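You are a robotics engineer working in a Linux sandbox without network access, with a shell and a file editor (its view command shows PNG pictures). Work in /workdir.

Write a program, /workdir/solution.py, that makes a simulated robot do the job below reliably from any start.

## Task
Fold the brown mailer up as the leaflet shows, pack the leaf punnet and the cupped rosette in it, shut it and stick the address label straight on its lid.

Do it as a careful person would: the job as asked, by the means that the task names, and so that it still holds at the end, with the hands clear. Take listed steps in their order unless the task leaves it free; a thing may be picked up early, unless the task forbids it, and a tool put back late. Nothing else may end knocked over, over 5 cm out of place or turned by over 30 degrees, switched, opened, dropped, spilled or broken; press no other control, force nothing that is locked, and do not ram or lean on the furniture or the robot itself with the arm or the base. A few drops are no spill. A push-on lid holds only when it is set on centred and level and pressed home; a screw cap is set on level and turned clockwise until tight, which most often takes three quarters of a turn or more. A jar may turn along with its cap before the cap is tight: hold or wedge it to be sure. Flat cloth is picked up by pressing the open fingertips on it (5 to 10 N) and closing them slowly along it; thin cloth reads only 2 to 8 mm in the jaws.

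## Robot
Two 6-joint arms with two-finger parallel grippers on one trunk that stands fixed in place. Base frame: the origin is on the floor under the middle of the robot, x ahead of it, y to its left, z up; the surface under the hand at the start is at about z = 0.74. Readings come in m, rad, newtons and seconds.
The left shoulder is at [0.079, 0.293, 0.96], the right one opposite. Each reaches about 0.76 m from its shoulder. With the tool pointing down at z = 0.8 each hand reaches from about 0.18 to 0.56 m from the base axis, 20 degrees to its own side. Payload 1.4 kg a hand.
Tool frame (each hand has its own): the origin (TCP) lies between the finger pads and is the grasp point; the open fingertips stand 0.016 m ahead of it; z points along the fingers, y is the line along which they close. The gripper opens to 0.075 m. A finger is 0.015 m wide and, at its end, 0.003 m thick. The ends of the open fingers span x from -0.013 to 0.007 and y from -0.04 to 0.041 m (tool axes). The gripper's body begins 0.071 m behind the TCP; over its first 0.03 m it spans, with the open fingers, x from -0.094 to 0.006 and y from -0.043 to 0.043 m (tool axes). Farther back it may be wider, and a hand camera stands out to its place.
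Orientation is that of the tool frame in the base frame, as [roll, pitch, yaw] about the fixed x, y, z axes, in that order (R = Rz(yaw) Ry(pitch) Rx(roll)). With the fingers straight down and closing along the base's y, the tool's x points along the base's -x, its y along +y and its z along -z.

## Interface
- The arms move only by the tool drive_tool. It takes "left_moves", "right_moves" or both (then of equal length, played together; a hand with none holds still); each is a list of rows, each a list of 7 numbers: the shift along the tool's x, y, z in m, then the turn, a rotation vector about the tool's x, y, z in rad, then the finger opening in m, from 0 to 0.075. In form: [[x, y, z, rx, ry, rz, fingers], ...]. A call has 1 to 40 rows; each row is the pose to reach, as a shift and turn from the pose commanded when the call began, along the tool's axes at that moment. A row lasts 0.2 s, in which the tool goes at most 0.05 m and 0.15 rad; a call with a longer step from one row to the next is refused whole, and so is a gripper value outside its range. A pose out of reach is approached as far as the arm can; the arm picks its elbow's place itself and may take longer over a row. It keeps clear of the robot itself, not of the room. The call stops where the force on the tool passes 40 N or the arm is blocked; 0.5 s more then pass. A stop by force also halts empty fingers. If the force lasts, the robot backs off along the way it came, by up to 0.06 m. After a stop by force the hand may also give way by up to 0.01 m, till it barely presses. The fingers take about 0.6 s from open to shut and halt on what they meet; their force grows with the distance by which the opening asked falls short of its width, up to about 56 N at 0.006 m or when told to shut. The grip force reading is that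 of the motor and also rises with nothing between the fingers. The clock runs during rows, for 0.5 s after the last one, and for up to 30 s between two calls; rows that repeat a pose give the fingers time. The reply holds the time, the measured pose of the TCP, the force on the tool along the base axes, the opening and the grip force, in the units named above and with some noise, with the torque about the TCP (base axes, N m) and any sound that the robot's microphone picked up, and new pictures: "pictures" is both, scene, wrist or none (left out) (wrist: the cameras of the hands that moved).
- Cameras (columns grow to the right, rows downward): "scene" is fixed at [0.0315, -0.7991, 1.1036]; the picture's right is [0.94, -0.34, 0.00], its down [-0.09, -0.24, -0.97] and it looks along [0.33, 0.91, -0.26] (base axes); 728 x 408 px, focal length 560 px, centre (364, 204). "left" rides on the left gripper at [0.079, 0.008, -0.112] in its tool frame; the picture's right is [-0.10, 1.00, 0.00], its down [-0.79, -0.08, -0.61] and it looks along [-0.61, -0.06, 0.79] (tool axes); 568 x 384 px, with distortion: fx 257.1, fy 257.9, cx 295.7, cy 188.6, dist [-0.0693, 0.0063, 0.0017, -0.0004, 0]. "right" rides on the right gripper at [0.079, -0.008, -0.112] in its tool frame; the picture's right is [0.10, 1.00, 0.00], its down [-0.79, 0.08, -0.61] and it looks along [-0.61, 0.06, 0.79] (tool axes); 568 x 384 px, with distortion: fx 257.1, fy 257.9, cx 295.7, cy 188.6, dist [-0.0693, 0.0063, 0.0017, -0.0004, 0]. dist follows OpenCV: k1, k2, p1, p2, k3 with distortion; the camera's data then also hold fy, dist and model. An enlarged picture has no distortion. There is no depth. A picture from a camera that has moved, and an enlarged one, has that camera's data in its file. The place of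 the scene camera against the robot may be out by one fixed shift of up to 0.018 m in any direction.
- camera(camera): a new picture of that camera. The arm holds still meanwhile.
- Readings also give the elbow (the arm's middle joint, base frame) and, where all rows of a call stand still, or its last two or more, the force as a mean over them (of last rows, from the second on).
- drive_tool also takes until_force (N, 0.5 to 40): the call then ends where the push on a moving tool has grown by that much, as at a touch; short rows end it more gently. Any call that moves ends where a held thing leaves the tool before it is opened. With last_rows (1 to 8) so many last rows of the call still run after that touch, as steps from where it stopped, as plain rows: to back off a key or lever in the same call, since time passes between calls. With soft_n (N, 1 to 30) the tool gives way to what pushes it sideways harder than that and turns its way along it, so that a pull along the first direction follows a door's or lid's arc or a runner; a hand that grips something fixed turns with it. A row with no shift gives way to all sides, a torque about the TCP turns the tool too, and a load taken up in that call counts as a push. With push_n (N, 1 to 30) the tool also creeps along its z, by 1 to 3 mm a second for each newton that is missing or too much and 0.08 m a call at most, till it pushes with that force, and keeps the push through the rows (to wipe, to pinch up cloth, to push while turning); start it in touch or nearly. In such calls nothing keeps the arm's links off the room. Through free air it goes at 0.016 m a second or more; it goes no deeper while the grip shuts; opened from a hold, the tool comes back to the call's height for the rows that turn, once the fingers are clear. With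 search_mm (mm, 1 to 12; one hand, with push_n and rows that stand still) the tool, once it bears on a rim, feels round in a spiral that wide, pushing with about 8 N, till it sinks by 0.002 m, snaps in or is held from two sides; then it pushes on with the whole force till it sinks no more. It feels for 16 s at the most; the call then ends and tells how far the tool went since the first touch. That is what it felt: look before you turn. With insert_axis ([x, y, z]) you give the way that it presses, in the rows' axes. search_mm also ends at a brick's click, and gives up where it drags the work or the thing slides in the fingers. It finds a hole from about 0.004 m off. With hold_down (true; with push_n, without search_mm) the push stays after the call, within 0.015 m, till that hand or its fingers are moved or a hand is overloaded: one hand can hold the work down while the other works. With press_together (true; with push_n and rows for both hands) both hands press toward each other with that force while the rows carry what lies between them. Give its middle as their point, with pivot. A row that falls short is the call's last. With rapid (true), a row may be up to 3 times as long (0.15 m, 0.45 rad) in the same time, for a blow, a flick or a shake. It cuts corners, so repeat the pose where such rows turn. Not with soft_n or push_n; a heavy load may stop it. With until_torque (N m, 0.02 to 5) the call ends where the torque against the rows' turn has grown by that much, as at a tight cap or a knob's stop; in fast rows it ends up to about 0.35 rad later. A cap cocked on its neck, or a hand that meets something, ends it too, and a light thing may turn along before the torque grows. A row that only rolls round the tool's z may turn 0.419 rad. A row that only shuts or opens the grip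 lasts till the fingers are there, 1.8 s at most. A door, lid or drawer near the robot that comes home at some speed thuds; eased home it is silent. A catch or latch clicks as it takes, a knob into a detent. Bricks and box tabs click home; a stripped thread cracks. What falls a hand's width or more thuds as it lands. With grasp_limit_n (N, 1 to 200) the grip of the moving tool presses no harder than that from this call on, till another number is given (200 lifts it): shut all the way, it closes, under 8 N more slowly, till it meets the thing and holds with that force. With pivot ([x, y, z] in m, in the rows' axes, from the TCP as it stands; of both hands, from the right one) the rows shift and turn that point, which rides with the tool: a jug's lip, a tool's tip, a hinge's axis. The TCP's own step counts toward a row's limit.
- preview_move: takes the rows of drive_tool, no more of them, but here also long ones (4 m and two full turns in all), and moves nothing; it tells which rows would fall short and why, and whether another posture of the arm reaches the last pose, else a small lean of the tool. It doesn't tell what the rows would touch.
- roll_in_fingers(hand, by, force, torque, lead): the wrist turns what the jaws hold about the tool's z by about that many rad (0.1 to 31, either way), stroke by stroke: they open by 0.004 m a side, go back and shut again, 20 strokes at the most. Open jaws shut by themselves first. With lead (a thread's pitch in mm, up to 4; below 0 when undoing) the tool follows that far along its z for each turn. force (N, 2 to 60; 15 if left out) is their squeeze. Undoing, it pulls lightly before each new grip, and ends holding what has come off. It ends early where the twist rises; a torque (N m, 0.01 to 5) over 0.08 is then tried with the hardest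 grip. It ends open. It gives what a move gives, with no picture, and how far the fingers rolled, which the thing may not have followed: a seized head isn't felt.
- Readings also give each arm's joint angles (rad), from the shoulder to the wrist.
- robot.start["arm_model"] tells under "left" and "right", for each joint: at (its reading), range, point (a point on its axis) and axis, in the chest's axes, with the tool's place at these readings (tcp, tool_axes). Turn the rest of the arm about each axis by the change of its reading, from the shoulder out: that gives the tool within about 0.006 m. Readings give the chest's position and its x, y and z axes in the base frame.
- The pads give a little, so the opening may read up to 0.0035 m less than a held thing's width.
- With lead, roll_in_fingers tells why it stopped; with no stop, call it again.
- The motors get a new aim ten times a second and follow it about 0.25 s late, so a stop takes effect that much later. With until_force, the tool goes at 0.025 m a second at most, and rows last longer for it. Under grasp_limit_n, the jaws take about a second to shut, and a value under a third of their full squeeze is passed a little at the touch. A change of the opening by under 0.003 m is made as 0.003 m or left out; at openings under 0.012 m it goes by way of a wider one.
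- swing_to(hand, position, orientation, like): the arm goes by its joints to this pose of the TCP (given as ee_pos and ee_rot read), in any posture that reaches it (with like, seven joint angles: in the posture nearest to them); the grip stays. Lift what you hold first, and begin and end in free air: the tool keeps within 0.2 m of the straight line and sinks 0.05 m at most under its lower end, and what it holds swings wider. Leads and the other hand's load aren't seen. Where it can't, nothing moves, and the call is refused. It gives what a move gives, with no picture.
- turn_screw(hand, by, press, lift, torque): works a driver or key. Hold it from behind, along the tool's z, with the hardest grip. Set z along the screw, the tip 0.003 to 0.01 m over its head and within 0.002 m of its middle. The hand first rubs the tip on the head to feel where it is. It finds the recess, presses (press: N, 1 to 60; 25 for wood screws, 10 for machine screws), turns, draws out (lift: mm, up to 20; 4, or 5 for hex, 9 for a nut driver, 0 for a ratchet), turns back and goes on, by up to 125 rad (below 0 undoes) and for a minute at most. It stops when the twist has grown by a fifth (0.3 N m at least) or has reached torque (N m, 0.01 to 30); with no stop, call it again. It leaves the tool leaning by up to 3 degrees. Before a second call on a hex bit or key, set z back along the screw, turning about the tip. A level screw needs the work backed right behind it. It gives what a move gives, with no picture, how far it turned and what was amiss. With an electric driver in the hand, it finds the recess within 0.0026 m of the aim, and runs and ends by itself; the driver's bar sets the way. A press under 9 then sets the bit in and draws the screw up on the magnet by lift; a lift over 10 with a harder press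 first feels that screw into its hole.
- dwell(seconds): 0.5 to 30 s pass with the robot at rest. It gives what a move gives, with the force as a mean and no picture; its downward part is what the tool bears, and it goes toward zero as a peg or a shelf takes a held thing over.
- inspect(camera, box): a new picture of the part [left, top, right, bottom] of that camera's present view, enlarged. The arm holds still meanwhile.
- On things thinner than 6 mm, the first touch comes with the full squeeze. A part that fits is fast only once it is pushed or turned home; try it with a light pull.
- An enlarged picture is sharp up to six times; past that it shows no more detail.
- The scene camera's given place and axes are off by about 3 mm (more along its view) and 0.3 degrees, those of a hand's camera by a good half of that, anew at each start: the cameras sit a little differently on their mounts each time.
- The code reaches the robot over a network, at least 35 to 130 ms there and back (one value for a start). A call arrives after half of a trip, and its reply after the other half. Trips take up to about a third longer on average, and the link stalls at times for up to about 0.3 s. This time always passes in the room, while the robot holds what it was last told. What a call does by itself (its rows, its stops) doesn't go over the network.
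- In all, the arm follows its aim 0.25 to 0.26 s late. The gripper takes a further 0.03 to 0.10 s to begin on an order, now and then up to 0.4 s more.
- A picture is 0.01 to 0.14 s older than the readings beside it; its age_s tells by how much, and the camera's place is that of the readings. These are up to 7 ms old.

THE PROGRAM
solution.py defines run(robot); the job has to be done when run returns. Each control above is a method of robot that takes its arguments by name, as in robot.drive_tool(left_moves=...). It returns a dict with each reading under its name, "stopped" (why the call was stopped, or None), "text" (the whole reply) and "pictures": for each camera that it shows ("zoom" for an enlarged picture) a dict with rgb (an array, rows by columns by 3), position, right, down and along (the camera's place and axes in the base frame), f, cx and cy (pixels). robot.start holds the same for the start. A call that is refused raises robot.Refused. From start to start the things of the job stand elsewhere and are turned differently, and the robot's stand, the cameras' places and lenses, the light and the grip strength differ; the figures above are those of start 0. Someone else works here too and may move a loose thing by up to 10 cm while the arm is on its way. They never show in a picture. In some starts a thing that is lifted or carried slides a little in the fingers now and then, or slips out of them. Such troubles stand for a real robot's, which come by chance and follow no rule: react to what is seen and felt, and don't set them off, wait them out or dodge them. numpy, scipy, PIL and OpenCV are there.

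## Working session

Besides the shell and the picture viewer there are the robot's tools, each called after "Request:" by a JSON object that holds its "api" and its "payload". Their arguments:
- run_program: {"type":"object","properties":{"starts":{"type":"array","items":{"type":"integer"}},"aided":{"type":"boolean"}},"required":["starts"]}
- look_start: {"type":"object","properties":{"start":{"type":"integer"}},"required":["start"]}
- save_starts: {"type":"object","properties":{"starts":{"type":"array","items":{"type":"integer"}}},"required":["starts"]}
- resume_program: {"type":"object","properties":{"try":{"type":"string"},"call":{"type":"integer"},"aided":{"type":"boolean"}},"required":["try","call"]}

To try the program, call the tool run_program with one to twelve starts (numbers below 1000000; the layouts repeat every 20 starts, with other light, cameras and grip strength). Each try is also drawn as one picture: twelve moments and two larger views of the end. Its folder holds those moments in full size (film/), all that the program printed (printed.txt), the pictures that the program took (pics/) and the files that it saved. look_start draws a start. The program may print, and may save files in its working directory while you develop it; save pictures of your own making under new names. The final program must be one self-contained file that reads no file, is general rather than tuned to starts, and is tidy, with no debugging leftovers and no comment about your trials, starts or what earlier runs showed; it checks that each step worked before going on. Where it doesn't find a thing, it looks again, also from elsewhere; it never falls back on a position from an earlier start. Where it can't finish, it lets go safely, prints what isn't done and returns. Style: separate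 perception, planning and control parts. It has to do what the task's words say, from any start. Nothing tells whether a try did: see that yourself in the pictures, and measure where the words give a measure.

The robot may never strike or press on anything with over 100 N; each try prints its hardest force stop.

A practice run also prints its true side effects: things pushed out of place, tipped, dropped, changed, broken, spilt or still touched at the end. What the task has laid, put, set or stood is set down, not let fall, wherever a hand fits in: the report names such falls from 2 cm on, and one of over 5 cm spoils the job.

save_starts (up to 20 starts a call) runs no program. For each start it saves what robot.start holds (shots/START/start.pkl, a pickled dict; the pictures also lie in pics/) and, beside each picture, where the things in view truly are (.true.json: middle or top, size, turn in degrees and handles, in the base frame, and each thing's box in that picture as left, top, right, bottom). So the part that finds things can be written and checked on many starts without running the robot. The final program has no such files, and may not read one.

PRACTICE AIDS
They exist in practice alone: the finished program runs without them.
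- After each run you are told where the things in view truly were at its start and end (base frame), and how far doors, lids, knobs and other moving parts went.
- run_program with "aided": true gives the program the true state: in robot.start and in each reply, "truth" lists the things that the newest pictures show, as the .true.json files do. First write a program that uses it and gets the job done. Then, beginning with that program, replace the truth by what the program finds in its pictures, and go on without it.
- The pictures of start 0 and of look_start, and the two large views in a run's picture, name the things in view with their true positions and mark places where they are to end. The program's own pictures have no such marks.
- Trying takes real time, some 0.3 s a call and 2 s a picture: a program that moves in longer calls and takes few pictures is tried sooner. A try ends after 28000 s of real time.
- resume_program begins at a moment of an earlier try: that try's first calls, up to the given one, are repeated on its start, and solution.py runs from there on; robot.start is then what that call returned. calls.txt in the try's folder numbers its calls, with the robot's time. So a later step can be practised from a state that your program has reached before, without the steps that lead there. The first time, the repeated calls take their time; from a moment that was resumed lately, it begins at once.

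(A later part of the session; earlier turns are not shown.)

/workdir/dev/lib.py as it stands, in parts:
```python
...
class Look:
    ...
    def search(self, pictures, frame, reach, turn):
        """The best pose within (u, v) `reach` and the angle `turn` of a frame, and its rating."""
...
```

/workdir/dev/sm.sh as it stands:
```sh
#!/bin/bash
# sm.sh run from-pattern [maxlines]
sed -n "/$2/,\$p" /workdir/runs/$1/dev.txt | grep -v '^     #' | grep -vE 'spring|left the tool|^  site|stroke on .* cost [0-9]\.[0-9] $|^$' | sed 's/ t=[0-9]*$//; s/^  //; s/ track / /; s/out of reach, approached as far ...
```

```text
truly, parts that move: brown mailer front wall turns from 90 (shut) to 0 (open) degrees: 0 at the start, 0 to 98 on the way, 88.8 at the end; brown mailer right front ear turns from 90 (shut) to 0 (open) degrees: -0 at the start, -2.4 to 151.9 on the way, 89.4 at the end; brown mailer right outer wall turns from 90 (shut) to 0 (open) degrees: -0 at the start, -0 to 90.5 on the way, 50.8 at the end; brown mailer left front ear turns from 90 (shut) to 0 (open) degrees: -0 at the start, -3.2 to 0.7 on the way, 0.5 at the end; brown mailer right wall top turns from 90 (shut) to 0 (open) degrees: -0 at the start, -0 to 80.7 on the way, 43.8 at the end; brown mailer left inner wall turns from 90 (shut) to 0 (open) degrees: -0 at the start, -0 to 0.3 on the way, 0.1 at the end; brown mailer right inner wall turns from 90 (shut) to 0 (open) degrees: -0 at the start, -0 to 111.7 on the way, 66.7 at the end; brown mailer left outer wall turns from 90 (shut) to 0 (open) degrees: -0 at the start, -0 to 4.5 on the way, 0.8 at the end
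FAILED in folding the sides Trouble('the right wall did not work')

start 63: the program ran to its end; ended at 2113 s after 767 calls; force stops 0; side effects: none; picture: runs/123_start63/film.png
truly, at the start (base frame, m): brown mailer middle [0.401, -0.031, 0.741], turned -115.0 degrees; leaf punnet middle [0.506, 0.306, 0.76], turned 120.0 degrees; brown mailer inside top [0.405, -0.033, 0.743], turned -115.0 degrees; cupped rosette middle [0.419, 0.256, 0.763], turned 120.0 degrees; address label middle [0.467, -0.353, 0.815], turned -100.0 degrees; brown mailer right wall top middle [0.337, -0.167, 0.741], turned to -0.0 degrees (shut 90.0, open 0.0); brown mailer right outer wall middle [0.352, -0.136, 0.741], turned to -0.0 degrees (shut 90.0, open 0.0); brown mailer right front ear middle [0.287, -0.09, 0.741], turned to -0.0 degrees (shut 90.0, open 0.0); brown mailer right inner wall middle [0.323, -0.198, 0.741], turned to -0.0 degrees (shut 90.0, open 0.0); brown mailer left front ear middle [0.373, 0.094, 0.741], turned to -0.0 degrees (shut 90.0, open 0.0); brown mailer right back ear middle [0.43, -0.157, 0.741], turned to 0.0 degrees (shut 90.0, open 0.0); small brown potting board middle [0.463, 0.281, 0.746], turned 120.0 degrees; brown mailer front wall middle [0.329, 0.003, 0.741], turned to 0.0 degrees (shut 90.0, open 0.0); brown mailer left inner wall middle [0.479, 0.135, 0.741], turned to -0.0 degrees (shut 90.0, open 0.0); brown mailer left wall top middle [0.465, 0.104, 0.741], turned to -0.0 degrees (shut 90.0, open 0.0); brown mailer left outer wall middle [0.45, 0.073, 0.741], turned to -0.0 degrees (shut 90.0, open 0.0)
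truly, at the end (base frame, m): brown mailer middle [0.384, 0.01, 0.741], turned -103.0 degrees; leaf punnet middle [0.38, -0.017, 0.751], turned 168.0 degrees; cupped rosette middle [0.397, 0.047, 0.754], turned 165.0 degrees; address label middle [0.383, -0.019, 0.804], turned -104.0 degrees; label feeder middle [0.513, -0.361, 0.777], turned -100.0 degrees; small brown potting board middle [0.456, 0.299, 0.746], turned 111.0 degrees; brown mailer left wall top middle [0.402, 0.089, 0.805], turned to 86.3 degrees (shut 90.0, open 0.0); brown mailer right wall top middle [0.367, -0.068, 0.805], turned to 88.7 degrees (shut 90.0, open 0.0); brown mailer left front ear middle [0.374, 0.095, 0.772], turned to 89.4 degrees (shut 90.0, open 0.0); brown mailer left outer wall middle [0.402, 0.092, 0.773], turned to 89.6 degrees (shut 90.0, open 0.0); brown mailer left inner wall middle [0.401, 0.085, 0.774], turned to 93.0 degrees (shut 90.0, open 0.0); brown mailer left lid wing middle [0.401, 0.078, 0.779], turned to 94.4 degrees (shut 90.0, open 0.0); brown mailer right outer wall middle [0.366, -0.071, 0.773], turned to 89.6 degrees (shut 90.0, open 0.0); brown mailer right lid wing middle [0.37, -0.061, 0.779], turned to 89.2 degrees (shut 90.0, open 0.0); brown mailer right inner wall middle [0.367, -0.064, 0.774], turned to 90.7 degrees (shut 90.0, open 0.0); brown mailer right front ear middle [0.339, -0.062, 0.772], turned to 89.4 degrees (shut 90.0, open 0.0)
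truly, parts that move: brown mailer right wall top turns from 90 (shut) to 0 (open) degrees: -0 at the start, -0.3 to 98.2 on the way, 88.7 at the end; brown mailer right outer wall turns from 90 (shut) to 0 (open) degrees: -0 at the start, -0.2 to 90.5 on the way, 89.6 at the end; brown mailer right front ear turns from 90 (shut) to 0 (open) degrees: -0 at the start, -5.8 to 162.3 on the way, 89.4 at the end; brown mailer right inner wall turns from 90 (shut) to 0 (open) degrees: -0 at the start, -0 to 110.4 on the way, 90.7 at the end; brown mailer left front ear turns from 90 (shut) to 0 (open) degrees: -0 at the start, -1.4 to 161.5 on the way, 89.4 at the end; brown mailer right back ear turns from 90 (shut) to 0 (open) degrees: 0 at the start, -27.7 to 158.8 on the way, 89.4 at the end; brown mailer front wall turns from 90 (shut) to 0 (open) degrees: 0 at the start, 0 to 99.3 on the way, 89.2 at the end; brown mailer left inner wall turns from 90 (shut) to 0 (open) degrees: -0 at the start, -6.1 to 110 on the way, 93 at the end
the left wall: the wall is not flat between the jaws; looking again
done sticking the label on

start 64: the program ran to its end; ended at 2685 s after 920 calls; force stops 0; side effects: none; picture: runs/123_start64/film.png
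truly, at the start (base frame, m): brown mailer middle [0.319, -0.107, 0.741], turned -66.0 degrees; leaf punnet middle [0.431, 0.259, 0.76], turned 173.0 degrees; brown mailer inside top [0.323, -0.105, 0.743], turned -66.0 degrees; cupped rosette middle [0.419, 0.16, 0.763], turned 173.0 degrees; address label middle [0.345, -0.481, 0.815], turned -77.0 degrees; brown mailer right wall top middle [0.38, -0.244, 0.741], turned to -0.0 degrees (shut 90.0, open 0.0); brown mailer right outer wall middle [0.366, -0.212, 0.741], turned to -0.0 degrees (shut 90.0, open 0.0); brown mailer right inner wall middle [0.394, -0.275, 0.741], turned to -0.0 degrees (shut 90.0, open 0.0); brown mailer right front ear middle [0.288, -0.232, 0.741], turned to -0.0 degrees (shut 90.0, open 0.0); brown mailer left inner wall middle [0.245, 0.061, 0.741], turned to -0.0 degrees (shut 90.0, open 0.0); brown mailer left wall top middle [0.258, 0.03, 0.741], turned to -0.0 degrees (shut 90.0, open 0.0); brown mailer left back ear middle [0.35, 0.018, 0.741], turned to 0.0 degrees (shut 90.0, open 0.0); brown mailer left outer wall middle [0.273, -0.002, 0.741], turned to -0.0 degrees (shut 90.0, open 0.0); brown mailer right back ear middle [0.433, -0.167, 0.741], turned to 0.0 degrees (shut 90.0, open 0.0); brown mailer left lid wing middle [0.426, 0.045, 0.741], turned to 0.0 degrees (shut 90.0, open 0.0); brown mailer front wall middle [0.246, -0.139, 0.741], turned to 0.0 degrees (shut 90.0, open 0.0)
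truly, at the end (base frame, m): brown mailer middle [0.388, -0.037, 0.742], turned -80.0 degrees; leaf punnet middle [0.432, 0.262, 0.76], turned 172.0 degrees; brown mailer inside top [0.392, -0.036, 0.743], turned -80.0 degrees; cupped rosette middle [0.413, 0.157, 0.763], turned 177.0 degrees; address label middle [0.345, -0.481, 0.815], turned -77.0 degrees; label feeder middle [0.391, -0.471, 0.777], turned -77.0 degrees; brown mailer right lid wing middle [0.454, -0.122, 0.852], turned to 1.0 degrees (shut 90.0, open 0.0); brown mailer right wall top middle [0.402, -0.116, 0.805], turned to 89.1 degrees (shut 90.0, open 0.0); small brown potting board middle [0.426, 0.212, 0.746], turned 172.0 degrees; brown mailer right front ear middle [0.375, -0.12, 0.771], turned to 89.9 degrees (shut 90.0, open 0.0); brown mailer right outer wall middle [0.402, -0.119, 0.773], turned to 89.6 degrees (shut 90.0, open 0.0); brown mailer right inner wall middle [0.401, -0.112, 0.774], turned to 90.3 degrees (shut 90.0, open 0.0); brown mailer tuck flap middle [0.44, -0.028, 0.927], turned to -0.3 degrees (shut 90.0, open 0.0); brown mailer left lid wing middle [0.422, 0.065, 0.852], turned to 0.4 degrees (shut 90.0, open 0.0); brown mailer right back ear middle [0.429, -0.111, 0.772], turned to 90.0 degrees (shut 90.0, open 0.0); brown mailer lid middle [0.438, -0.028, 0.852], turned to -1.0 degrees (shut 90.0, open 0.0)
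truly, parts that move: brown mailer right wall top turns from 90 (shut) to 0 (open) degrees: -0 at the start, -0.2 to 98.2 on the way, 89.1 at the end; brown mailer right outer wall turns from 90 (shut) to 0 (open) degrees: -0 at the start, -0.9 to 90.5 on the way, 89.6 at the end; brown mailer right inner wall turns from 90 (shut) to 0 (open) degrees: -0 at the start, -0 to 110.4 on the way, 90.3 at the end; brown mailer right front ear turns from 90 (shut) to 0 (open) degrees: -0 at the start, -5.9 to 159.4 on the way, 89.9 at the end; brown mailer left inner wall turns from 90 (shut) to 0 (open) degrees: -0 at the start, -0.2 to 111.4 on the way, 84.5 at the end; brown mailer left wall top turns from 90 (shut) to 0 (open) degrees: -0 at the start, -0.2 to 95.2 on the way, 94.9 at the end; brown mailer left back ear turns from 90 (shut) to 0 (open) degrees: 0 at the start, -35.3 to 141.4 on the way, 89.4 at the end; brown mailer left outer wall turns from 90 (shut) to 0 (open) degrees: -0 at the start, -1.6 to 90.5 on the way, 89.6 at the end
the left back ear fold: the front wall is not between the fingers; looking again
the left back ear fold: the front wall is not between the fingers; looking again
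packing the rosette: the rosette does not go into the box; looking again
packing the rosette: the rosette does not go into the box; looking again
packing the rosette: the rosette does not go into the box; looking again
packing the rosette: the rosette does not go into the box; looking again
packing the rosette: the rosette does not go into the box; looking again
packing the rosette: the rosette does not go into the box; looking again
FAILED in packing Trouble('packing the rosette did not work')

start 65: the program ran to its end; ended at 2410 s after 890 calls; force stops 0; side effects: none; picture: runs/123_start65/film.png
truly, at the start (base frame, m): brown mailer middle [0.255, -0.011, 0.741], turned -82.0 degrees; leaf punnet middle [0.49, 0.351, 0.76], turned 130.0 degrees; brown mailer inside top [0.259, -0.011, 0.743], turned -82.0 degrees; cupped rosette middle [0.413, 0.287, 0.763], turned 130.0 degrees; address label middle [0.351, -0.38, 0.815], turned -96.0 degrees; brown mailer right back ear middle [0.348, -0.1, 0.741], turned to 0.0 degrees (shut 90.0, open 0.0); brown mailer right outer wall middle [0.272, -0.125, 0.741], turned to -0.0 degrees (shut 90.0, open 0.0); brown mailer right wall top middle [0.277, -0.16, 0.741], turned to -0.0 degrees (shut 90.0, open 0.0); brown mailer left back ear middle [0.318, 0.1, 0.741], turned to 0.0 degrees (shut 90.0, open 0.0); brown mailer left lid wing middle [0.399, 0.106, 0.741], turned to 0.0 degrees (shut 90.0, open 0.0); brown mailer right inner wall middle [0.281, -0.193, 0.741], turned to -0.0 degrees (shut 90.0, open 0.0); brown mailer back wall middle [0.335, 0.0, 0.741], turned to -0.0 degrees (shut 90.0, open 0.0); brown mailer right lid wing middle [0.426, -0.082, 0.741], turned to 0.0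 degrees (shut 90.0, open 0.0); brown mailer left inner wall middle [0.228, 0.171, 0.741], turned to -0.0 degrees (shut 90.0, open 0.0); brown mailer right front ear middle [0.191, -0.123, 0.741], turned to -0.0 degrees (shut 90.0, open 0.0); brown mailer left wall top middle [0.233, 0.137, 0.741], turned to -0.0 degrees (shut 90.0, open 0.0)
truly, at the end (base frame, m): brown mailer middle [0.377, -0.005, 0.741], turned -75.0 degrees; leaf punnet middle [0.387, -0.03, 0.751], turned -165.0 degrees; cupped rosette middle [0.378, 0.035, 0.754], turned -142.0 degrees; address label middle [0.385, -0.031, 0.805], turned -75.0 degrees; label feeder middle [0.398, -0.385, 0.777], turned -96.0 degrees; small brown potting board middle [0.452, 0.319, 0.746], turned 130.0 degrees; brown mailer right wall top middle [0.398, -0.083, 0.804], turned to 93.4 degrees (shut 90.0, open 0.0); brown mailer left wall top middle [0.356, 0.072, 0.805], turned to 89.6 degrees (shut 90.0, open 0.0); brown mailer right front ear middle [0.371, -0.09, 0.772], turned to 89.4 degrees (shut 90.0, open 0.0); brown mailer right outer wall middle [0.399, -0.086, 0.773], turned to 89.6 degrees (shut 90.0, open 0.0); brown mailer left outer wall middle [0.355, 0.075, 0.773], turned to 89.6 degrees (shut 90.0, open 0.0); brown mailer left back ear middle [0.382, 0.079, 0.771], turned to 89.4 degrees (shut 90.0, open 0.0); brown mailer right inner wall middle [0.397, -0.079, 0.773], turned to 85.9 degrees (shut 90.0, open 0.0); brown mailer right lid wing middle [0.398, -0.073, 0.779], turned to 93.7 degrees (shut 90.0, open 0.0); brown mailer left inner wall middle [0.357, 0.068, 0.774], turned to 89.7 degrees (shut 90.0, open 0.0); brown mailer left lid wing middle [0.361, 0.063, 0.779], turned to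 93.8 degrees (shut 90.0, open 0.0)
truly, parts that move: brown mailer right back ear turns from 90 (shut) to 0 (open) degrees: 0 at the start, -29.3 to 158.9 on the way, 89.4 at the end; brown mailer right outer wall turns from 90 (shut) to 0 (open) degrees: -0 at the start, -0 to 90.5 on the way, 89.6 at the end; brown mailer right wall top turns from 90 (shut) to 0 (open) degrees: -0 at the start, -0.4 to 98.2 on the way, 93.4 at the end; brown mailer left back ear turns from 90 (shut) to 0 (open) degrees: 0 at the start, -29.3 to 167.7 on the way, 89.4 at the end; brown mailer left lid wing turns from 90 (shut) to 0 (open) degrees: 0 at the start, -8.7 to 158.3 on the way, 93.8 at the end; brown mailer right inner wall turns from 90 (shut) to 0 (open) degrees: -0 at the start, -0 to 110 on the way, 85.9 at the end; brown mailer back wall turns from 90 (shut) to 0 (open) degrees: -0 at the start, -0 to 148.7 on the way, 91.2 at the end; brown mailer right lid wing turns from 90 (shut) to 0 (open) degrees: 0 at the start, 0 to 157 on the way, 93.7 at the end
the left back ear fold: the front wall is not between the fingers; looking again
the left wall: the wall is not flat between the jaws; looking again
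the left wall: the wall is not flat between the jaws; looking again
done sticking the label on

start 66: the program ran to its end; ended at 2733 s after 968 calls; force stops 0; side effects: none; picture: runs/123_start66/film.png
truly, at the start (base frame, m): brown mailer middle [0.308, -0.117, 0.741], turned -65.0 degrees; leaf punnet middle [0.289, 0.263, 0.76], turned -106.0 degrees; brown mailer inside top [0.312, -0.115, 0.743], turned -65.0 degrees; cupped rosette middle [0.386, 0.236, 0.763], turned -106.0 degrees; address label middle [0.333, -0.387, 0.815], turned -119.0 degrees; brown mailer front wall middle [0.236, -0.151, 0.741], turned to 0.0 degrees (shut 90.0, open 0.0); brown mailer back wall middle [0.381, -0.082, 0.741], turned to -0.0 degrees (shut 90.0, open 0.0); brown mailer right outer wall middle [0.357, -0.221, 0.741], turned to -0.0 degrees (shut 90.0, open 0.0); brown mailer right front ear middle [0.28, -0.242, 0.741], turned to -0.0 degrees (shut 90.0, open 0.0); brown mailer right back ear middle [0.423, -0.175, 0.741], turned to 0.0 degrees (shut 90.0, open 0.0); brown mailer left outer wall middle [0.259, -0.012, 0.741], turned to -0.0 degrees (shut 90.0, open 0.0); brown mailer right wall top middle [0.372, -0.252, 0.741], turned to -0.0 degrees (shut 90.0, open 0.0); brown mailer left front ear middle [0.194, -0.058, 0.741], turned to -0.0 degrees (shut 90.0, open 0.0); brown mailer left back ear middle [0.337, 0.009, 0.741], turned to 0.0 degrees (shut 90.0, open 0.0); brown mailer right inner wall middle [0.386, -0.283, 0.741], turned to -0.0 degrees (shut 90.0, open 0.0); brown mailer left wall top middle [0.245, 0.019, 0.741], turned to -0.0 degrees (shut 90.0, open 0.0)
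truly, at the end (base frame, m): leaf punnet middle [0.371, -0.022, 0.751], turned 164.0 degrees; cupped rosette middle [0.393, 0.041, 0.754], turned -54.0 degrees; address label middle [0.372, -0.02, 0.804], turned -106.0 degrees; label feeder middle [0.375, -0.41, 0.777], turned -119.0 degrees; small brown potting board middle [0.337, 0.249, 0.746], turned -106.0 degrees; brown mailer left wall top middle [0.398, 0.082, 0.804], turned to 93.8 degrees (shut 90.0, open 0.0); brown mailer left front ear middle [0.371, 0.089, 0.772], turned to 89.4 degrees (shut 90.0, open 0.0); brown mailer right wall top middle [0.354, -0.073, 0.804], turned to 93.8 degrees (shut 90.0, open 0.0); brown mailer left outer wall middle [0.399, 0.085, 0.773], turned to 89.6 degrees (shut 90.0, open 0.0); brown mailer left inner wall middle [0.397, 0.078, 0.773], turned to 85.6 degrees (shut 90.0, open 0.0); brown mailer left lid wing middle [0.397, 0.072, 0.779], turned to 92.8 degrees (shut 90.0, open 0.0); brown mailer right outer wall middle [0.353, -0.076, 0.773], turned to 89.6 degrees (shut 90.0, open 0.0); brown mailer left back ear middle [0.424, 0.074, 0.771], turned to 89.4 degrees (shut 90.0, open 0.0); brown mailer right back ear middle [0.38, -0.08, 0.771], turned to 89.4 degrees (shut 90.0, open 0.0); brown mailer right inner wall middle [0.355, -0.069, 0.773], turned to 85.6 degrees (shut 90.0, open 0.0); brown mailer right lid wing middle [0.358, -0.064, 0.779], turned to 92.4 degrees (shut 90.0, open 0.0)
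truly, parts that move: brown mailer front wall turns from 90 (shut) to 0 (open) degrees: 0 at the start, 0 to 100.5 on the way, 89.2 at the end; brown mailer back wall turns from 90 (shut) to 0 (open) degrees: -0 at the start, -0 to 148.4 on the way, 91.2 at the end; brown mailer right outer wall turns from 90 (shut) to 0 (open) degrees: -0 at the start, -0 to 90.5 on the way, 89.6 at the end; brown mailer right front ear turns from 90 (shut) to 0 (open) degrees: -0 at the start, -1.9 to 159.9 on the way, 89.4 at the end; brown mailer right back ear turns from 90 (shut) to 0 (open) degrees: 0 at the start, -28.2 to 155.6 on the way, 89.4 at the end; brown mailer left outer wall turns from 90 (shut) to 0 (open) degrees: -0 at the start, -0.2 to 91 on the way, 89.6 at the end; brown mailer right wall top turns from 90 (shut) to 0 (open) degrees: -0 at the start, -0 to 98.1 on the way, 93.8 at the end; brown mailer left front ear turns from 90 (shut) to 0 (open) degrees: -0 at the start, -8 to 159 on the way, 89.4 at the end
the left wall: the wall is not flat between the jaws; looking again
the left wall: the wall is not flat between the jaws; looking again
the left wall: the wall is not flat between the jaws; looking again
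the left wall: the flap is caught on its way up; looking again
done sticking the label on

start 67: the program ran to its end; ended at 2585 s after 980 calls; force stops 1, the hardest at 40 N; side effects: post board was pushed out of place; picture: runs/123_start67/film.png
truly, at the start (base frame, m): brown mailer middle [0.248, -0.111, 0.741], turned -85.0 degrees; leaf punnet middle [0.472, 0.195, 0.76], turned 174.0 degrees; brown mailer inside top [0.252, -0.111, 0.743], turned -85.0 degrees; cupped rosette middle [0.461, 0.095, 0.763], turned 174.0 degrees; address label middle [0.309, -0.474, 0.815], turned -103.0 degrees; brown mailer right wall top middle [0.262, -0.261, 0.741], turned to -0.0 degrees (shut 90.0, open 0.0); brown mailer right inner wall middle [0.265, -0.295, 0.741], turned to -0.0 degrees (shut 90.0, open 0.0); brown mailer right outer wall middle [0.258, -0.226, 0.741], turned to -0.0 degrees (shut 90.0, open 0.0); brown mailer right back ear middle [0.336, -0.205, 0.741], turned to 0.0 degrees (shut 90.0, open 0.0); brown mailer right front ear middle [0.178, -0.22, 0.741], turned to -0.0 degrees (shut 90.0, open 0.0); brown mailer right lid wing middle [0.415, -0.191, 0.741], turned to 0.0 degrees (shut 90.0, open 0.0); brown mailer back wall middle [0.328, -0.104, 0.741], turned to -0.0 degrees (shut 90.0, open 0.0); brown mailer front wall middle [0.168, -0.119, 0.741], turned to 0.0 degrees (shut 90.0, open 0.0); brown mailer lid middle [0.407, -0.097, 0.741], turned to -0.0 degrees (shut 90.0, open 0.0); label feeder middle [0.355, -0.484, 0.777], turned -103.0 degrees; brown mailer tuck flap middle [0.481, -0.09, 0.741], turned to -0.0 degrees (shut 90.0, open 0.0)
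truly, at the end (base frame, m): leaf punnet middle [0.311, -0.132, 0.751], turned -161.0 degrees; address label middle [0.326, -0.2, 0.77], turned 18.0 degrees; brown mailer right wall top middle [0.321, -0.175, 0.805], turned to 89.9 degrees (shut 90.0, open 0.0); brown mailer lid middle [0.296, -0.098, 0.802], turned to 91.5 degrees (shut 90.0, open 0.0); brown mailer right lid wing middle [0.32, -0.166, 0.779], turned to 91.5 degrees (shut 90.0, open 0.0); brown mailer right front ear middle [0.294, -0.183, 0.772], turned to 89.4 degrees (shut 90.0, open 0.0); brown mailer right inner wall middle [0.32, -0.171, 0.774], turned to 89.5 degrees (shut 90.0, open 0.0); brown mailer right outer wall middle [0.322, -0.178, 0.773], turned to 89.6 degrees (shut 90.0, open 0.0); brown mailer front wall middle [0.249, -0.114, 0.773], turned to 89.2 degrees (shut 90.0, open 0.0); brown mailer tuck flap middle [0.252, -0.113, 0.772], turned to 88.1 degrees (shut 90.0, open 0.0); brown mailer back wall middle [0.342, -0.083, 0.773], turned to 91.2 degrees (shut 90.0, open 0.0); brown mailer left wall top middle [0.271, -0.022, 0.804], turned to 93.6 degrees (shut 90.0, open 0.0); brown mailer left lid wing middle [0.276, -0.03, 0.779], turned to 92.2 degrees (shut 90.0, open 0.0); brown mailer left inner wall middle [0.272, -0.026, 0.773], turned to 85.8 degrees (shut 90.0, open 0.0); brown mailer left front ear middle [0.245, -0.031, 0.772], turned to 89.4 degrees (shut 90.0, open 0.0); brown mailer left outer wall middle [0.27, -0.019, 0.773], turned to 89.6 degrees (shut 90.0, open 0.0)
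truly, parts that move: brown mailer right wall top turns from 90 (shut) to 0 (open) degrees: -0 at the start, -0.2 to 96.2 on the way, 89.9 at the end; brown mailer right inner wall turns from 90 (shut) to 0 (open) degrees: -0 at the start, -0 to 109.6 on the way, 89.5 at the end; brown mailer right outer wall turns from 90 (shut) to 0 (open) degrees: -0 at the start, -0 to 90.5 on the way, 89.6 at the end; brown mailer right back ear turns from 90 (shut) to 0 (open) degrees: 0 at the start, -13.9 to 161.1 on the way, 89.4 at the end; brown mailer right front ear turns from 90 (shut) to 0 (open) degrees: -0 at the start, -6.2 to 159.5 on the way, 89.4 at the end; brown mailer right lid wing turns from 90 (shut) to 0 (open) degrees: 0 at the start, -1.3 to 153.3 on the way, 91.5 at the end; brown mailer back wall turns from 90 (shut) to 0 (open) degrees: -0 at the start, -0 to 142.9 on the way, 91.2 at the end; brown mailer front wall turns from 90 (shut) to 0 (open) degrees: 0 at the start, 0 to 97.2 on the way, 89.2 at the end
the label: the label is not in the jaws; looking again
the label: the label is not in the jaws; looking again
the label: the label is not in the jaws; looking again
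the label: the label is not in the jaws; looking again
the label: the right hand has no room for its next stroke; looking again
FAILED in sticking the label on Trouble('the label does not lie straight on the lid')

start 68: the program ran to its end; ended at 2142 s after 846 calls; force stops 1, the hardest at 40 N; side effects: none; picture: runs/123_start68/film.png
truly, at the start (base frame, m): brown mailer middle [0.324, -0.048, 0.741], turned -126.0 degrees; leaf punnet middle [0.538, 0.393, 0.76], turned -176.0 degrees; brown mailer inside top [0.327, -0.05, 0.743], turned -126.0 degrees; cupped rosette middle [0.545, 0.293, 0.763], turned -176.0 degrees; address label middle [0.373, -0.317, 0.815], turned -90.0 degrees; brown mailer right front ear middle [0.2, -0.083, 0.741], turned to -0.0 degrees (shut 90.0, open 0.0); brown mailer right outer wall middle [0.256, -0.14, 0.741], turned to -0.0 degrees (shut 90.0, open 0.0); brown mailer front wall middle [0.259, 0.0, 0.741], turned to 0.0 degrees (shut 90.0, open 0.0); brown mailer right wall top middle [0.235, -0.169, 0.741], turned to -0.0 degrees (shut 90.0, open 0.0); brown mailer right back ear middle [0.328, -0.176, 0.741], turned to 0.0 degrees (shut 90.0, open 0.0); brown mailer back wall middle [0.389, -0.095, 0.741], turned to -0.0 degrees (shut 90.0, open 0.0); brown mailer right inner wall middle [0.215, -0.196, 0.741], turned to -0.0 degrees (shut 90.0, open 0.0); brown mailer left front ear middle [0.32, 0.081, 0.741], turned to -0.0 degrees (shut 90.0, open 0.0); brown mailer left outer wall middle [0.391, 0.045, 0.741], turned to -0.0 degrees (shut 90.0, open 0.0); brown mailer left back ear middle [0.447, -0.012, 0.741], turned to 0.0 degrees (shut 90.0, open 0.0); brown mailer right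 lid wing middle [0.396, -0.218, 0.741], turned to 0.0 degrees (shut 90.0, open 0.0)
truly, at the end (base frame, m): brown mailer middle [0.376, -0.005, 0.741], turned -106.0 degrees; leaf punnet middle [0.488, 0.402, 0.76], turned -173.0 degrees; cupped rosette middle [0.39, 0.025, 0.754], turned 86.0 degrees; address label middle [0.373, -0.317, 0.815], turned -90.0 degrees; label feeder middle [0.42, -0.317, 0.777], turned -90.0 degrees; brown mailer right lid wing middle [0.398, -0.11, 0.852], turned to 0.3 degrees (shut 90.0, open 0.0); small brown potting board middle [0.542, 0.343, 0.746], turned -177.0 degrees; brown mailer left lid wing middle [0.451, 0.072, 0.851], turned to -1.4 degrees (shut 90.0, open 0.0); brown mailer right wall top middle [0.354, -0.082, 0.805], turned to 89.0 degrees (shut 90.0, open 0.0); brown mailer left wall top middle [0.398, 0.072, 0.804], turned to 93.7 degrees (shut 90.0, open 0.0); brown mailer tuck flap middle [0.426, -0.019, 0.927], turned to 0.1 degrees (shut 90.0, open 0.0); brown mailer right outer wall middle [0.353, -0.085, 0.773], turned to 89.6 degrees (shut 90.0, open 0.0); brown mailer left front ear middle [0.372, 0.08, 0.771], turned to 89.4 degrees (shut 90.0, open 0.0); brown mailer left outer wall middle [0.399, 0.075, 0.773], turned to 89.6 degrees (shut 90.0, open 0.0); brown mailer left inner wall middle [0.397, 0.068, 0.773], turned to 85.7 degrees (shut 90.0, open 0.0); brown mailer left back ear middle [0.425, 0.064, 0.772], turned to 89.4 degrees (shut 90.0, open 0.0)
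truly, parts that move: brown mailer right front ear turns from 90 (shut) to 0 (open) degrees: -0 at the start, -1.6 to 154.1 on the way, 89.6 at the end; brown mailer right outer wall turns from 90 (shut) to 0 (open) degrees: -0 at the start, -0 to 90.4 on the way, 89.6 at the end; brown mailer front wall turns from 90 (shut) to 0 (open) degrees: 0 at the start, 0 to 95 on the way, 90.2 at the end; brown mailer right wall top turns from 90 (shut) to 0 (open) degrees: -0 at the start, -0.2 to 98.3 on the way, 89 at the end; brown mailer right back ear turns from 90 (shut) to 0 (open) degrees: 0 at the start, -28 to 159.4 on the way, 89.8 at the end; brown mailer back wall turns from 90 (shut) to 0 (open) degrees: -0 at the start, -0 to 148.4 on the way, 89.5 at the end; brown mailer right inner wall turns from 90 (shut) to 0 (open) degrees: -0 at the start, -0 to 110.8 on the way, 90.4 at the end; brown mailer left front ear turns from 90 (shut) to 0 (open) degrees: -0 at the start, -3.6 to 159.8 on the way, 89.4 at the end
packing the punnet: the punnet does not go into the box; looking again
packing the punnet: the punnet does not go into the box; looking again
packing the punnet: the punnet does not go into the box; looking again
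packing the punnet: the punnet does not go into the box; looking again
packing the punnet: the punnet does not go into the box; looking again
packing the punnet: the punnet does not go into the box; looking again
FAILED in packing Trouble('packing the punnet did not work')

start 69: the program ran to its end; ended at 1775 s after 625 calls; force stops 0; side effects: post box front is still touched; picture: runs/123_start69/film.png
truly, at the start (base frame, m): brown mailer middle [0.331, -0.025, 0.741], turned -119.0 degrees; leaf punnet middle [0.486, 0.352, 0.76], turned 137.0 degrees; brown mailer inside top [0.335, -0.027, 0.743], turned -119.0 degrees; cupped rosette middle [0.418, 0.278, 0.763], turned 137.0 degrees; address label middle [0.33, -0.34, 0.815], turned -124.0 degrees; brown mailer right outer wall middle [0.275, -0.125, 0.741], turned to -0.0 degrees (shut 90.0, open 0.0); brown mailer right back ear middle [0.351, -0.152, 0.741], turned to 0.0 degrees (shut 90.0, open 0.0); brown mailer right wall top middle [0.258, -0.155, 0.741], turned to -0.0 degrees (shut 90.0, open 0.0); brown mailer back wall middle [0.402, -0.064, 0.741], turned to -0.0 degrees (shut 90.0, open 0.0); brown mailer right inner wall middle [0.242, -0.185, 0.741], turned to -0.0 degrees (shut 90.0, open 0.0); brown mailer right front ear middle [0.213, -0.075, 0.741], turned to -0.0 degrees (shut 90.0, open 0.0); brown mailer right lid wing middle [0.424, -0.185, 0.741], turned to 0.0 degrees (shut 90.0, open 0.0); brown mailer front wall middle [0.261, 0.014, 0.741], turned to 0.0 degrees (shut 90.0, open 0.0); brown mailer lid middle [0.471, -0.102, 0.741], turned to -0.0 degrees (shut 90.0, open 0.0); brown mailer left back ear middle [0.45, 0.025, 0.741], turned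 to 0.0 degrees (shut 90.0, open 0.0); brown mailer left outer wall middle [0.387, 0.076, 0.741], turned to -0.0 degrees (shut 90.0, open 0.0)
truly, at the end (base frame, m): brown mailer middle [0.432, -0.071, 0.742], turned -73.0 degrees; leaf punnet middle [0.486, 0.352, 0.76], turned 137.0 degrees; brown mailer inside top [0.436, -0.07, 0.743], turned -73.0 degrees; cupped rosette middle [0.418, 0.278, 0.763], turned 137.0 degrees; address label middle [0.33, -0.34, 0.815], turned -124.0 degrees; brown mailer right front ear middle [0.414, -0.183, 0.771], turned to 1.1 degrees (shut 90.0, open 0.0); brown mailer front wall middle [0.384, -0.086, 0.773], turned to 86.4 degrees (shut 90.0, open 0.0); brown mailer right outer wall middle [0.467, -0.181, 0.742], turned to 0.5 degrees (shut 90.0, open 0.0); brown mailer tuck flap middle [0.491, -0.053, 0.926], turned to 0.9 degrees (shut 90.0, open 0.0); brown mailer back wall middle [0.485, -0.055, 0.773], turned to 79.6 degrees (shut 90.0, open 0.0); brown mailer right wall top middle [0.477, -0.214, 0.742], turned to 0.1 degrees (shut 90.0, open 0.0); brown mailer right lid wing middle [0.518, -0.144, 0.85], turned to 1.0 degrees (shut 90.0, open 0.0); brown mailer left inner wall middle [0.405, 0.016, 0.807], turned to 70.1 degrees (shut 90.0, open 0.0); brown mailer right back ear middle [0.522, -0.148, 0.77], turned to -22.1 degrees (shut 90.0, open 0.0); brown mailer lid middle [0.491, -0.053, 0.851], turned to 9.8 degrees (shut 90.0, open 0.0); brown mailer left lid wing middle [0.462, 0.037, 0.85], turned to 0.7 degrees (shut 90.0, open 0.0)
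truly, parts that move: brown mailer right outer wall turns from 90 (shut) to 0 (open) degrees: -0 at the start, -0 to 5.1 on the way, 0.5 at the end; brown mailer right back ear turns from 90 (shut) to 0 (open) degrees: 0 at the start, -47.3 to 0.6 on the way, -22.1 at the end; brown mailer right wall top turns from 90 (shut) to 0 (open) degrees: -0 at the start, -0 to 0.2 on the way, 0.1 at the end; brown mailer back wall turns from 90 (shut) to 0 (open) degrees: -0 at the start, -0 to 153.3 on the way, 79.6 at the end; brown mailer right inner wall turns from 90 (shut) to 0 (open) degrees: -0 at the start, -0.2 to -0 on the way, -0.1 at the end; brown mailer right front ear turns from 90 (shut) to 0 (open) degrees: -0 at the start, -8.5 to 1.8 on the way, 1.1 at the end; brown mailer right lid wing turns from 90 (shut) to 0 (open) degrees: 0 at the start, 0 to 10.4 on the way, 1 at the end; brown mailer front wall turns from 90 (shut) to 0 (open) degrees: 0 at the start, 0 to 96.9 on the way, 86.4 at the end
FAILED in folding the sides Trouble('the left wall did not work')

start 70: the program ran to its end; ended at 1768 s after 580 calls; force stops 0; side effects: post box front is still touched; picture: runs/123_start70/film.png
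truly, at the start (base frame, m): brown mailer middle [0.364, -0.058, 0.741], turned -63.0 degrees; leaf punnet middle [0.511, 0.295, 0.76], turned 90.0 degrees; brown mailer inside top [0.368, -0.056, 0.743], turned -63.0 degrees; cupped rosette middle [0.411, 0.295, 0.763], turned 90.0 degrees; address label middle [0.415, -0.343, 0.815], turned -94.0 degrees; brown mailer front wall middle [0.293, -0.095, 0.741], turned to 0.0 degrees (shut 90.0, open 0.0); brown mailer right front ear middle [0.341, -0.184, 0.741], turned to -0.0 degrees (shut 90.0, open 0.0); brown mailer right outer wall middle [0.417, -0.16, 0.741], turned to -0.0 degrees (shut 90.0, open 0.0); brown mailer left inner wall middle [0.28, 0.105, 0.741], turned to -0.0 degrees (shut 90.0, open 0.0); brown mailer left wall top middle [0.295, 0.075, 0.741], turned to -0.0 degrees (shut 90.0, open 0.0); brown mailer right wall top middle [0.433, -0.191, 0.741], turned to -0.0 degrees (shut 90.0, open 0.0); brown mailer left front ear middle [0.247, -0.004, 0.741], turned to -0.0 degrees (shut 90.0, open 0.0); brown mailer left outer wall middle [0.311, 0.044, 0.741], turned to -0.0 degrees (shut 90.0, open 0.0); brown mailer right inner wall middle [0.449, -0.221, 0.741], turned to -0.0 degrees (shut 90.0, open 0.0); brown mailer back wall middle [0.436, -0.02, 0.741], turned to -0.0 degrees (shut 90.0, open 0.0); brown mailer right back ear middle [0.481, -0.111, 0.741], turned to 0.0 degrees (shut 90.0, open 0.0)
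truly, at the end (base frame, m): brown mailer middle [0.344, -0.031, 0.742], turned -109.0 degrees; leaf punnet middle [0.511, 0.295, 0.76], turned 90.0 degrees; brown mailer inside top [0.348, -0.032, 0.743], turned -109.0 degrees; cupped rosette middle [0.411, 0.295, 0.763], turned 90.0 degrees; address label middle [0.415, -0.343, 0.815], turned -94.0 degrees; brown mailer front wall middle [0.298, -0.015, 0.773], turned to 89.8 degrees (shut 90.0, open 0.0); brown mailer right inner wall middle [0.319, -0.103, 0.775], turned to 99.2 degrees (shut 90.0, open 0.0); brown mailer right wall top middle [0.318, -0.107, 0.805], turned to 80.0 degrees (shut 90.0, open 0.0); brown mailer right outer wall middle [0.317, -0.11, 0.773], turned to 89.6 degrees (shut 90.0, open 0.0); brown mailer right back ear middle [0.362, -0.122, 0.778], turned to 89.9 degrees (shut 90.0, open 0.0); brown mailer back wall middle [0.406, -0.052, 0.768], turned to 58.1 degrees (shut 90.0, open 0.0); brown mailer left lid wing middle [0.477, 0.023, 0.834], turned to -0.0 degrees (shut 90.0, open 0.0); brown mailer tuck flap middle [0.466, -0.073, 0.902], turned to 43.7 degrees (shut 90.0, open 0.0); brown mailer left front ear middle [0.331, 0.081, 0.771], turned to 0.8 degrees (shut 90.0, open 0.0); brown mailer lid middle [0.446, -0.066, 0.835], turned to -1.2 degrees (shut 90.0, open 0.0); brown mailer right lid wing middle [0.415, -0.156, 0.834], turned to -1.2 degrees (shut 90.0, open 0.0)
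truly, parts that move: brown mailer front wall turns from 90 (shut) to 0 (open) degrees: 0 at the start, 0 to 99.8 on the way, 89.8 at the end; brown mailer right front ear turns from 90 (shut) to 0 (open) degrees: -0 at the start, -11.9 to 162.1 on the way, 89.4 at the end; brown mailer right outer wall turns from 90 (shut) to 0 (open) degrees: -0 at the start, -0 to 90.6 on the way, 89.6 at the end; brown mailer left inner wall turns from 90 (shut) to 0 (open) degrees: -0 at the start, -0 to 0.5 on the way, 0.3 at the end; brown mailer left wall top turns from 90 (shut) to 0 (open) degrees: -0 at the start, -0.6 to -0 on the way, -0.4 at the end; brown mailer right wall top turns from 90 (shut) to 0 (open) degrees: -0 at the start, -6.4 to 91.1 on the way, 80 at the end; brown mailer left front ear turns from 90 (shut) to 0 (open) degrees: -0 at the start, -0.3 to 1.1 on the way, 0.8 at the end; brown mailer left outer wall turns from 90 (shut) to 0 (open) degrees: -0 at the start, -0 to 2.8 on the way, 0.3 at the end
the right wall: the wall is not flat between the jaws; looking again
the left back ear fold: the mailer is not where it was expected; looking again
FAILED in folding the sides Trouble('the left back ear fold did not work')

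start 71: the program ran to its end; ended at 1785 s after 622 calls; force stops 0; side effects: post box front is still touched; picture: runs/123_start71/film.png
truly, at the start (base frame, m): brown mailer middle [0.288, 0.091, 0.741], turned -96.0 degrees; leaf punnet middle [0.44, 0.447, 0.76], turned -103.0 degrees; brown mailer inside top [0.292, 0.091, 0.743], turned -96.0 degrees; cupped rosette middle [0.537, 0.425, 0.763], turned -103.0 degrees; address label middle [0.363, -0.183, 0.815], turned -120.0 degrees; brown mailer right outer wall middle [0.276, -0.023, 0.741], turned to -0.0 degrees (shut 90.0, open 0.0); brown mailer right wall top middle [0.273, -0.058, 0.741], turned to -0.0 degrees (shut 90.0, open 0.0); brown mailer right front ear middle [0.199, -0.002, 0.741], turned to -0.0 degrees (shut 90.0, open 0.0); brown mailer right back ear middle [0.356, -0.017, 0.741], turned to 0.0 degrees (shut 90.0, open 0.0); brown mailer left inner wall middle [0.306, 0.274, 0.741], turned to -0.0 degrees (shut 90.0, open 0.0); brown mailer right inner wall middle [0.269, -0.092, 0.741], turned to -0.0 degrees (shut 90.0, open 0.0); brown mailer front wall middle [0.208, 0.099, 0.741], turned to 0.0 degrees (shut 90.0, open 0.0); brown mailer left wall top middle [0.303, 0.24, 0.741], turned to -0.0 degrees (shut 90.0, open 0.0); brown mailer back wall middle [0.368, 0.083, 0.741], turned to -0.0 degrees (shut 90.0, open 0.0); small brown potting board middle [0.488, 0.436, 0.746], turned -103.0 degrees; brown mailer left outer wall middle [0.299, 0.206, 0.741], turned to -0.0 degrees (shut 90.0, open 0.0)
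truly, at the end (base frame, m): brown mailer middle [0.448, 0.11, 0.742], turned -71.0 degrees; leaf punnet middle [0.44, 0.447, 0.76], turned -103.0 degrees; brown mailer inside top [0.452, 0.111, 0.743], turned -71.0 degrees; cupped rosette middle [0.537, 0.425, 0.763], turned -103.0 degrees; address label middle [0.363, -0.183, 0.815], turned -120.0 degrees; brown mailer right front ear middle [0.434, -0.002, 0.771], turned to -0.2 degrees (shut 90.0, open 0.0); brown mailer front wall middle [0.401, 0.094, 0.773], turned to 88.9 degrees (shut 90.0, open 0.0); brown mailer left inner wall middle [0.419, 0.197, 0.806], turned to 67.1 degrees (shut 90.0, open 0.0); brown mailer left lid wing middle [0.478, 0.22, 0.85], turned to -0.4 degrees (shut 90.0, open 0.0); brown mailer left wall top middle [0.41, 0.225, 0.795], turned to 44.7 degrees (shut 90.0, open 0.0); brown mailer right outer wall middle [0.485, 0.001, 0.742], turned to 0.6 degrees (shut 90.0, open 0.0); brown mailer left front ear middle [0.396, 0.177, 0.772], turned to 89.4 degrees (shut 90.0, open 0.0); brown mailer left outer wall middle [0.416, 0.208, 0.767], turned to 52.0 degrees (shut 90.0, open 0.0); brown mailer left back ear middle [0.454, 0.196, 0.775], turned to 90.6 degrees (shut 90.0, open 0.0); brown mailer back wall middle [0.5, 0.128, 0.773], turned to 80.0 degrees (shut 90.0, open 0.0); brown mailer right wall top middle [0.496, -0.032, 0.742], turned to -0.1 degrees (shut 90.0, open 0.0)
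truly, parts that move: brown mailer right outer wall turns from 90 (shut) to 0 (open) degrees: -0 at the start, -0 to 3.3 on the way, 0.6 at the end; brown mailer right wall top turns from 90 (shut) to 0 (open) degrees: -0 at the start, -0.1 to -0 on the way, -0.1 at the end; brown mailer right front ear turns from 90 (shut) to 0 (open) degrees: -0 at the start, -3.3 to -0 on the way, -0.2 at the end; brown mailer right back ear turns from 90 (shut) to 0 (open) degrees: 0 at the start, -29.8 to 0 on the way, -13.6 at the end; brown mailer left inner wall turns from 90 (shut) to 0 (open) degrees: -0 at the start, -0 to 112.2 on the way, 67.1 at the end; brown mailer right inner wall turns from 90 (shut) to 0 (open) degrees: -0 at the start, -0 to 0.1 on the way, 0 at the end; brown mailer front wall turns from 90 (shut) to 0 (open) degrees: 0 at the start, 0 to 96.7 on the way, 88.9 at the end; brown mailer left wall top turns from 90 (shut) to 0 (open) degrees: -0 at the start, -0.3 to 81.3 on the way, 44.7 at the end
FAILED in folding the sides Trouble('the left wall did not work')
```

```bash
cd /workdir/dev && cat > q39.py <<'E'
import re,sys,glob
for run in sys.argv[1:]:
  for d in sorted(glob.glob(f'/workdir/runs/{run}_start*')):
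    t=open(d+'/dev.txt').read(); out=[]
    for blk in re.split(r'(?m)^(?=#\d+ )',t):
        m=re.match(r'#(\d+) (roll|lift_flap|straighten_lid) (\w)',blk)
        if not m: continue
        B=lambda l,k='B':(re.search(' '+k+r'[=?](-?\d+)',l) or [0,''])[1]
        out.append({'roll':'R','lift_flap':'\n   LF','straighten_lid':'SL'}[m[2]]+m[3]+m[1])
        for l in blk.splitlines():
            if 'bring' in l: out.append('br')
            elif 'stroke on back' in l: out.append('nudge')
            elif 'flat w' in l: out.append('f'+re.search(r'w(\S+)',l)[1]*(not re.search('w8',l)))
            elif 'click' in l: out.append('CLICK')
            elif 'TROUBLE' in l: out.append('!')
            elif 'track' in l: out.append('B'+B(l)+('L'+B(l,'L'))*bool(B(l,'L')))
    print(d[-2:],' '.join(out)[4:].replace('f f f','fff')[:420])
E
python3 q39.py 123
```

```text
60 LFl232 B83L7 Rl249 br B83L7 nudge B90L9 SLl270 B80L6 fff CLICK B88L6 
   LFr372 br B90L6 B90L6 Rr395 SLr395 B89L-3 CLICK f B90
61 LFr214 br B84L5 B83L6 Rr239 br B82L5 B80L5 nudge B89L8 SLr275 B79L7 fff B81L7 Rr332 fff CLICK B88L6 
   LFl441 br B90L4 B90L4 Rl464 SLl464 B89 f CLICK B90
62 LFr219 br B86L5 B83L5 Rr244 nudge B89L7 SLr256 B79L6 fff B80L6 Rr310 nudge B89L7 SLr321 B80L6 fff B80L6 Rr368 nudge B89L7 SLr382 B80L6 fff B80L6 Rr428 nudge B89L7 SLr440 B80L6 fff B80L6 Rr487 nudge B89L7 SLr500 B80L6 fff B80L6 Rr548 nudge B89L7 SLr560 B81L6 fff B81L6 !
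63 LFl230 br B84 B82 Rl253 nudge B88 f2.5 ! B87 Rl296 nudge B88 f CLICK B89 
   LFr391 B90 Rr404 SLr404 B89 f f CLICK f B90
64 LFl292 br B86 B84 B83 Rl346 nudge B91L3 SLl366 B83L3 f f CLICK B89L4 
   LFr486 B90L3 
   LFr506 B90L3 Rr523 SLr523 B89 fff CLICK B90
65 LFl246 br B85 B82 Rl272 nudge B89 f3.7 ! B88 Rl313 nudge B89 f0.0 ! B88 Rl357 nudge B88 f CLICK f B88 
   LFr499 br B90 B90 Rr522 SLr522 B89 fff CLICK B90
66 LFl230 br B85L8 B84L8 Rl253 nudge B89L10 SLl267 B79L9 f2.5 ! B79L9 Rl305 nudge B89L10 SLl321 B79L9 f10.1 f2.2 ! B79L9 Rl368 nudge B88L12 SLl389 B81L9 f0.0 ! B81L9 Rl421 nudge B89L11 SLl437 B79L9 ! B78L9 Rl467 nudge B87L11 SLl482 B82L9 f f CLICK f B88L8 
   LFr584 br B90L8 B90L8 Rr609 SLr609 B90 f f CLICK f B90
67 LFr232 br B84L6 B80L6 B79L6 Rr266 nudge B85L9 f f CLICK B89L9 
   LFl378 br B90L7 B90L7 Rl401 SLl401 B89 fff CLICK B90
68 LFl235 B83 Rl250 nudge B89L4 SLl263 B82 fff B82 Rl317 nudge B88L4 fff CLICK B88L4 
   LFr420 B90L3 Rr432 SLr432 B89 fff B89 Rr489 fff CLICK B89
69 LFl221 br B85L10 B85L10 Rl246 nudge B92L12 SLl259 B78L10 fff B80L10 Rl312 nudge B91L12 SLl326 B78L10 fff B79L10 Rl375 nudge B91L12 SLl387 B78L10 fff B79L10 Rl436 nudge B91L12 SLl448 B78L10 fff B79L10 Rl497 nudge B91L12 SLl510 B78L10 fff B79L10 Rl560 nudge B91L12 SLl574 B79L10 fff B79L10 !
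70 LFr229 br B87 B83 B83 Rr268 nudge B89 f2.5 ! B88 Rr310 nudge B67 fff B68 Rr377 fff CLICK B68
71 LFl233 br B83L6 B82L6 Rl259 nudge B89L8 SLl273 B79L7 fff B80L7 Rl325 nudge B89L8 SLl339 B79L7 fff B80L7 Rl386 nudge B89L8 SLl400 B79L7 fff B80L7 Rl445 nudge B89L8 SLl457 B80L6 fff B80L7 Rl504 nudge B89L8 SLl518 B80L7 fff B80L7 Rl564 nudge B89L8 SLl576 B79L7 fff B80L7 !
```

```bash
cd /workdir/dev && stat -c '%y %n' ../runs/123_start60/calls.txt ../runs/123_start71/calls.txt ../runs/123_start66/calls.txt | cut -c12-20,36-; ./sm.sh 123_start64 '^#[0-9]* pack' 16 150; echo; ./sm.sh 123_start68 '^#[0-9]* pack' 24 150; echo; ./sm.sh 123_start67 'stick_label' 30 150
```

```text
00:00:00. ../runs/123_start60/calls.txt
00:00:00. ../runs/123_start71/calls.txt
00:00:00. ../runs/123_start66/calls.txt
#587 pack 
#587 bring left (390 -40 -80)
#601 r4 s=0.41 F=90 B=90 (387 -43 -0 -80.0) |    
#609 put_in rosette
#611 look rosette 0.03 r=0.51 (426 159 160)
#614 l2 s=0.40 F=90 B=89 (384 -27 1 -79.1) |    
#618 look rosette 0.01 r=0.38 (427 158 46)
#634 l2 s=0.36 F=90 B=90 (386 -23 -0 -78.8) |    
TROUBLE the rosette does not go into the box
#659 r4 s=0.40 F=90 B=90 (386 -44 0 -80.6) |    
#663 put_in rosette
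#665 look rosette 0.03 r=0.51 (427 158 -54)
#670 l3 s=0.42 F=90 B=90 (384 -33 2 -79.6) |    
#672 look rosette 0.01 r=0.36 (427 157 141)
#687 l2 s=0.36 F=90 B=90 (385 -24 0 -78.7) |    
TROUBLE the rosette does not go into the box

#531 pack 
#531 bring left (365 -0 -100)
#542 r2 s=0.46 F=90 B=90 (361 -1 0 -101.2) |    
#550 put_in rosette
#552 look rosette 0.03 r=0.49 (530 301 3)
#555 l2 s=0.50 F=90 B=90 (361 3 -0 -100.7) |    
#558 look rosette 0.01 r=0.36 (532 302 -84)
#573 l2 s=0.50 F=90 B=90 (361 3 0 -100.8) |    
#590 l2 s=0.49 F=90 B=90 (361 2 -0 -101.0) |    
#592 look rosette 0.03 r=0.53 (371 35 153)
#592 put_in punnet
#594 look punnet 0.03 r=0.40 (522 402 -176)
#597 l2 s=0.50 F=89 B=90 (361 3 -0 -100.6) |    
#601 look punnet 0.01 r=0.36 (525 400 -176)
#613 l2 s=0.42 F=90 B=90 (363 2 0 -103.1) |    
TROUBLE the punnet does not go into the box
#629 l2 s=0.49 F=90 B=90 (363 2 -0 -103.2) |    
#633 put_in punnet
#635 look punnet 0.03 r=0.37 (514 402 -176)
#638 l2 s=0.49 F=89 B=90 (363 1 -0 -102.6) |    
#641 look punnet 0.01 r=0.36 (516 402 -176)
#656 l2 s=0.41 F=89 B=90 (363 2 0 -103.1) |    
TROUBLE the punnet does not go into the box
#672 l2 s=0.49 F=90 B=90 (363 2 -0 -103.2) |    

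#713 stick_label 
#715 look label 0.03 r=0.44 (296 -484 -105)
#734 l2 s=0.69 F=90 B=91 L=88 T=92 lw=93 rw=92 (377 -75 -0 -76.1) |    
#736 look loose label 0.01 r=0.01 (390 -97 -52)
#738 look loose label 0.01 r=0.01 (380 -107 -51)
#740 look loose label 0.01 r=0.02 (371 -81 -45)
TROUBLE the label is not in the jaws
#751 r2 s=0.64 F=91 B=91 L=88 T=92 lw=93 rw=92 (377 -75 0 -76.1) |    
#755 stick_label 
#757 look label 0.03 r=0.45 (297 -484 -105)
#775 l2 s=0.69 F=90 B=91 L=89 T=92 lw=93 rw=92 (377 -75 -0 -76.1) |    
#777 look loose label 0.01 r=0.00 (383 -116 -87)
#779 look loose label 0.01 r=-0.01 (381 -91 -76)
#781 look loose label 0.01 r=0.04 (392 -121 -96)
TROUBLE the label is not in the jaws
#792 r2 s=0.63 F=90 B=91 L=89 T=92 lw=93 rw=92 (377 -75 0 -76.1) |    
#796 stick_label 
#798 look label 0.03 r=0.45 (297 -484 -105)
#815 l2 s=0.69 F=90 B=91 L=89 T=92 lw=93 rw=92 (377 -75 0 -76.1) |    
#817 look loose label 0.01 r=0.01 (363 -87 -73)
#819 look loose label 0.01 r=-0.00 (383 -90 -76)
#821 look loose label 0.01 r=0.02 (369 -80 -45)
TROUBLE the label is not in the jaws
#832 r2 s=0.63 F=90 B=91 L=89 T=92 lw=93 rw=92 (377 -75 0 -76.0) |    
#836 stick_label 
#838 look label 0.03 r=0.45 (297 -484 -105)
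#857 l2 s=0.69 F=90 B=91 L=90 T=92 lw=93 rw=92 (377 -75 -0 -76.1) |    
#859 look loose label 0.01 r=-0.00 (386 -116 -85)
#861 look loose label 0.01 r=0.00 (383 -117 -83)
#863 look loose label 0.01 r=0.01 (373 -89 -52)
```

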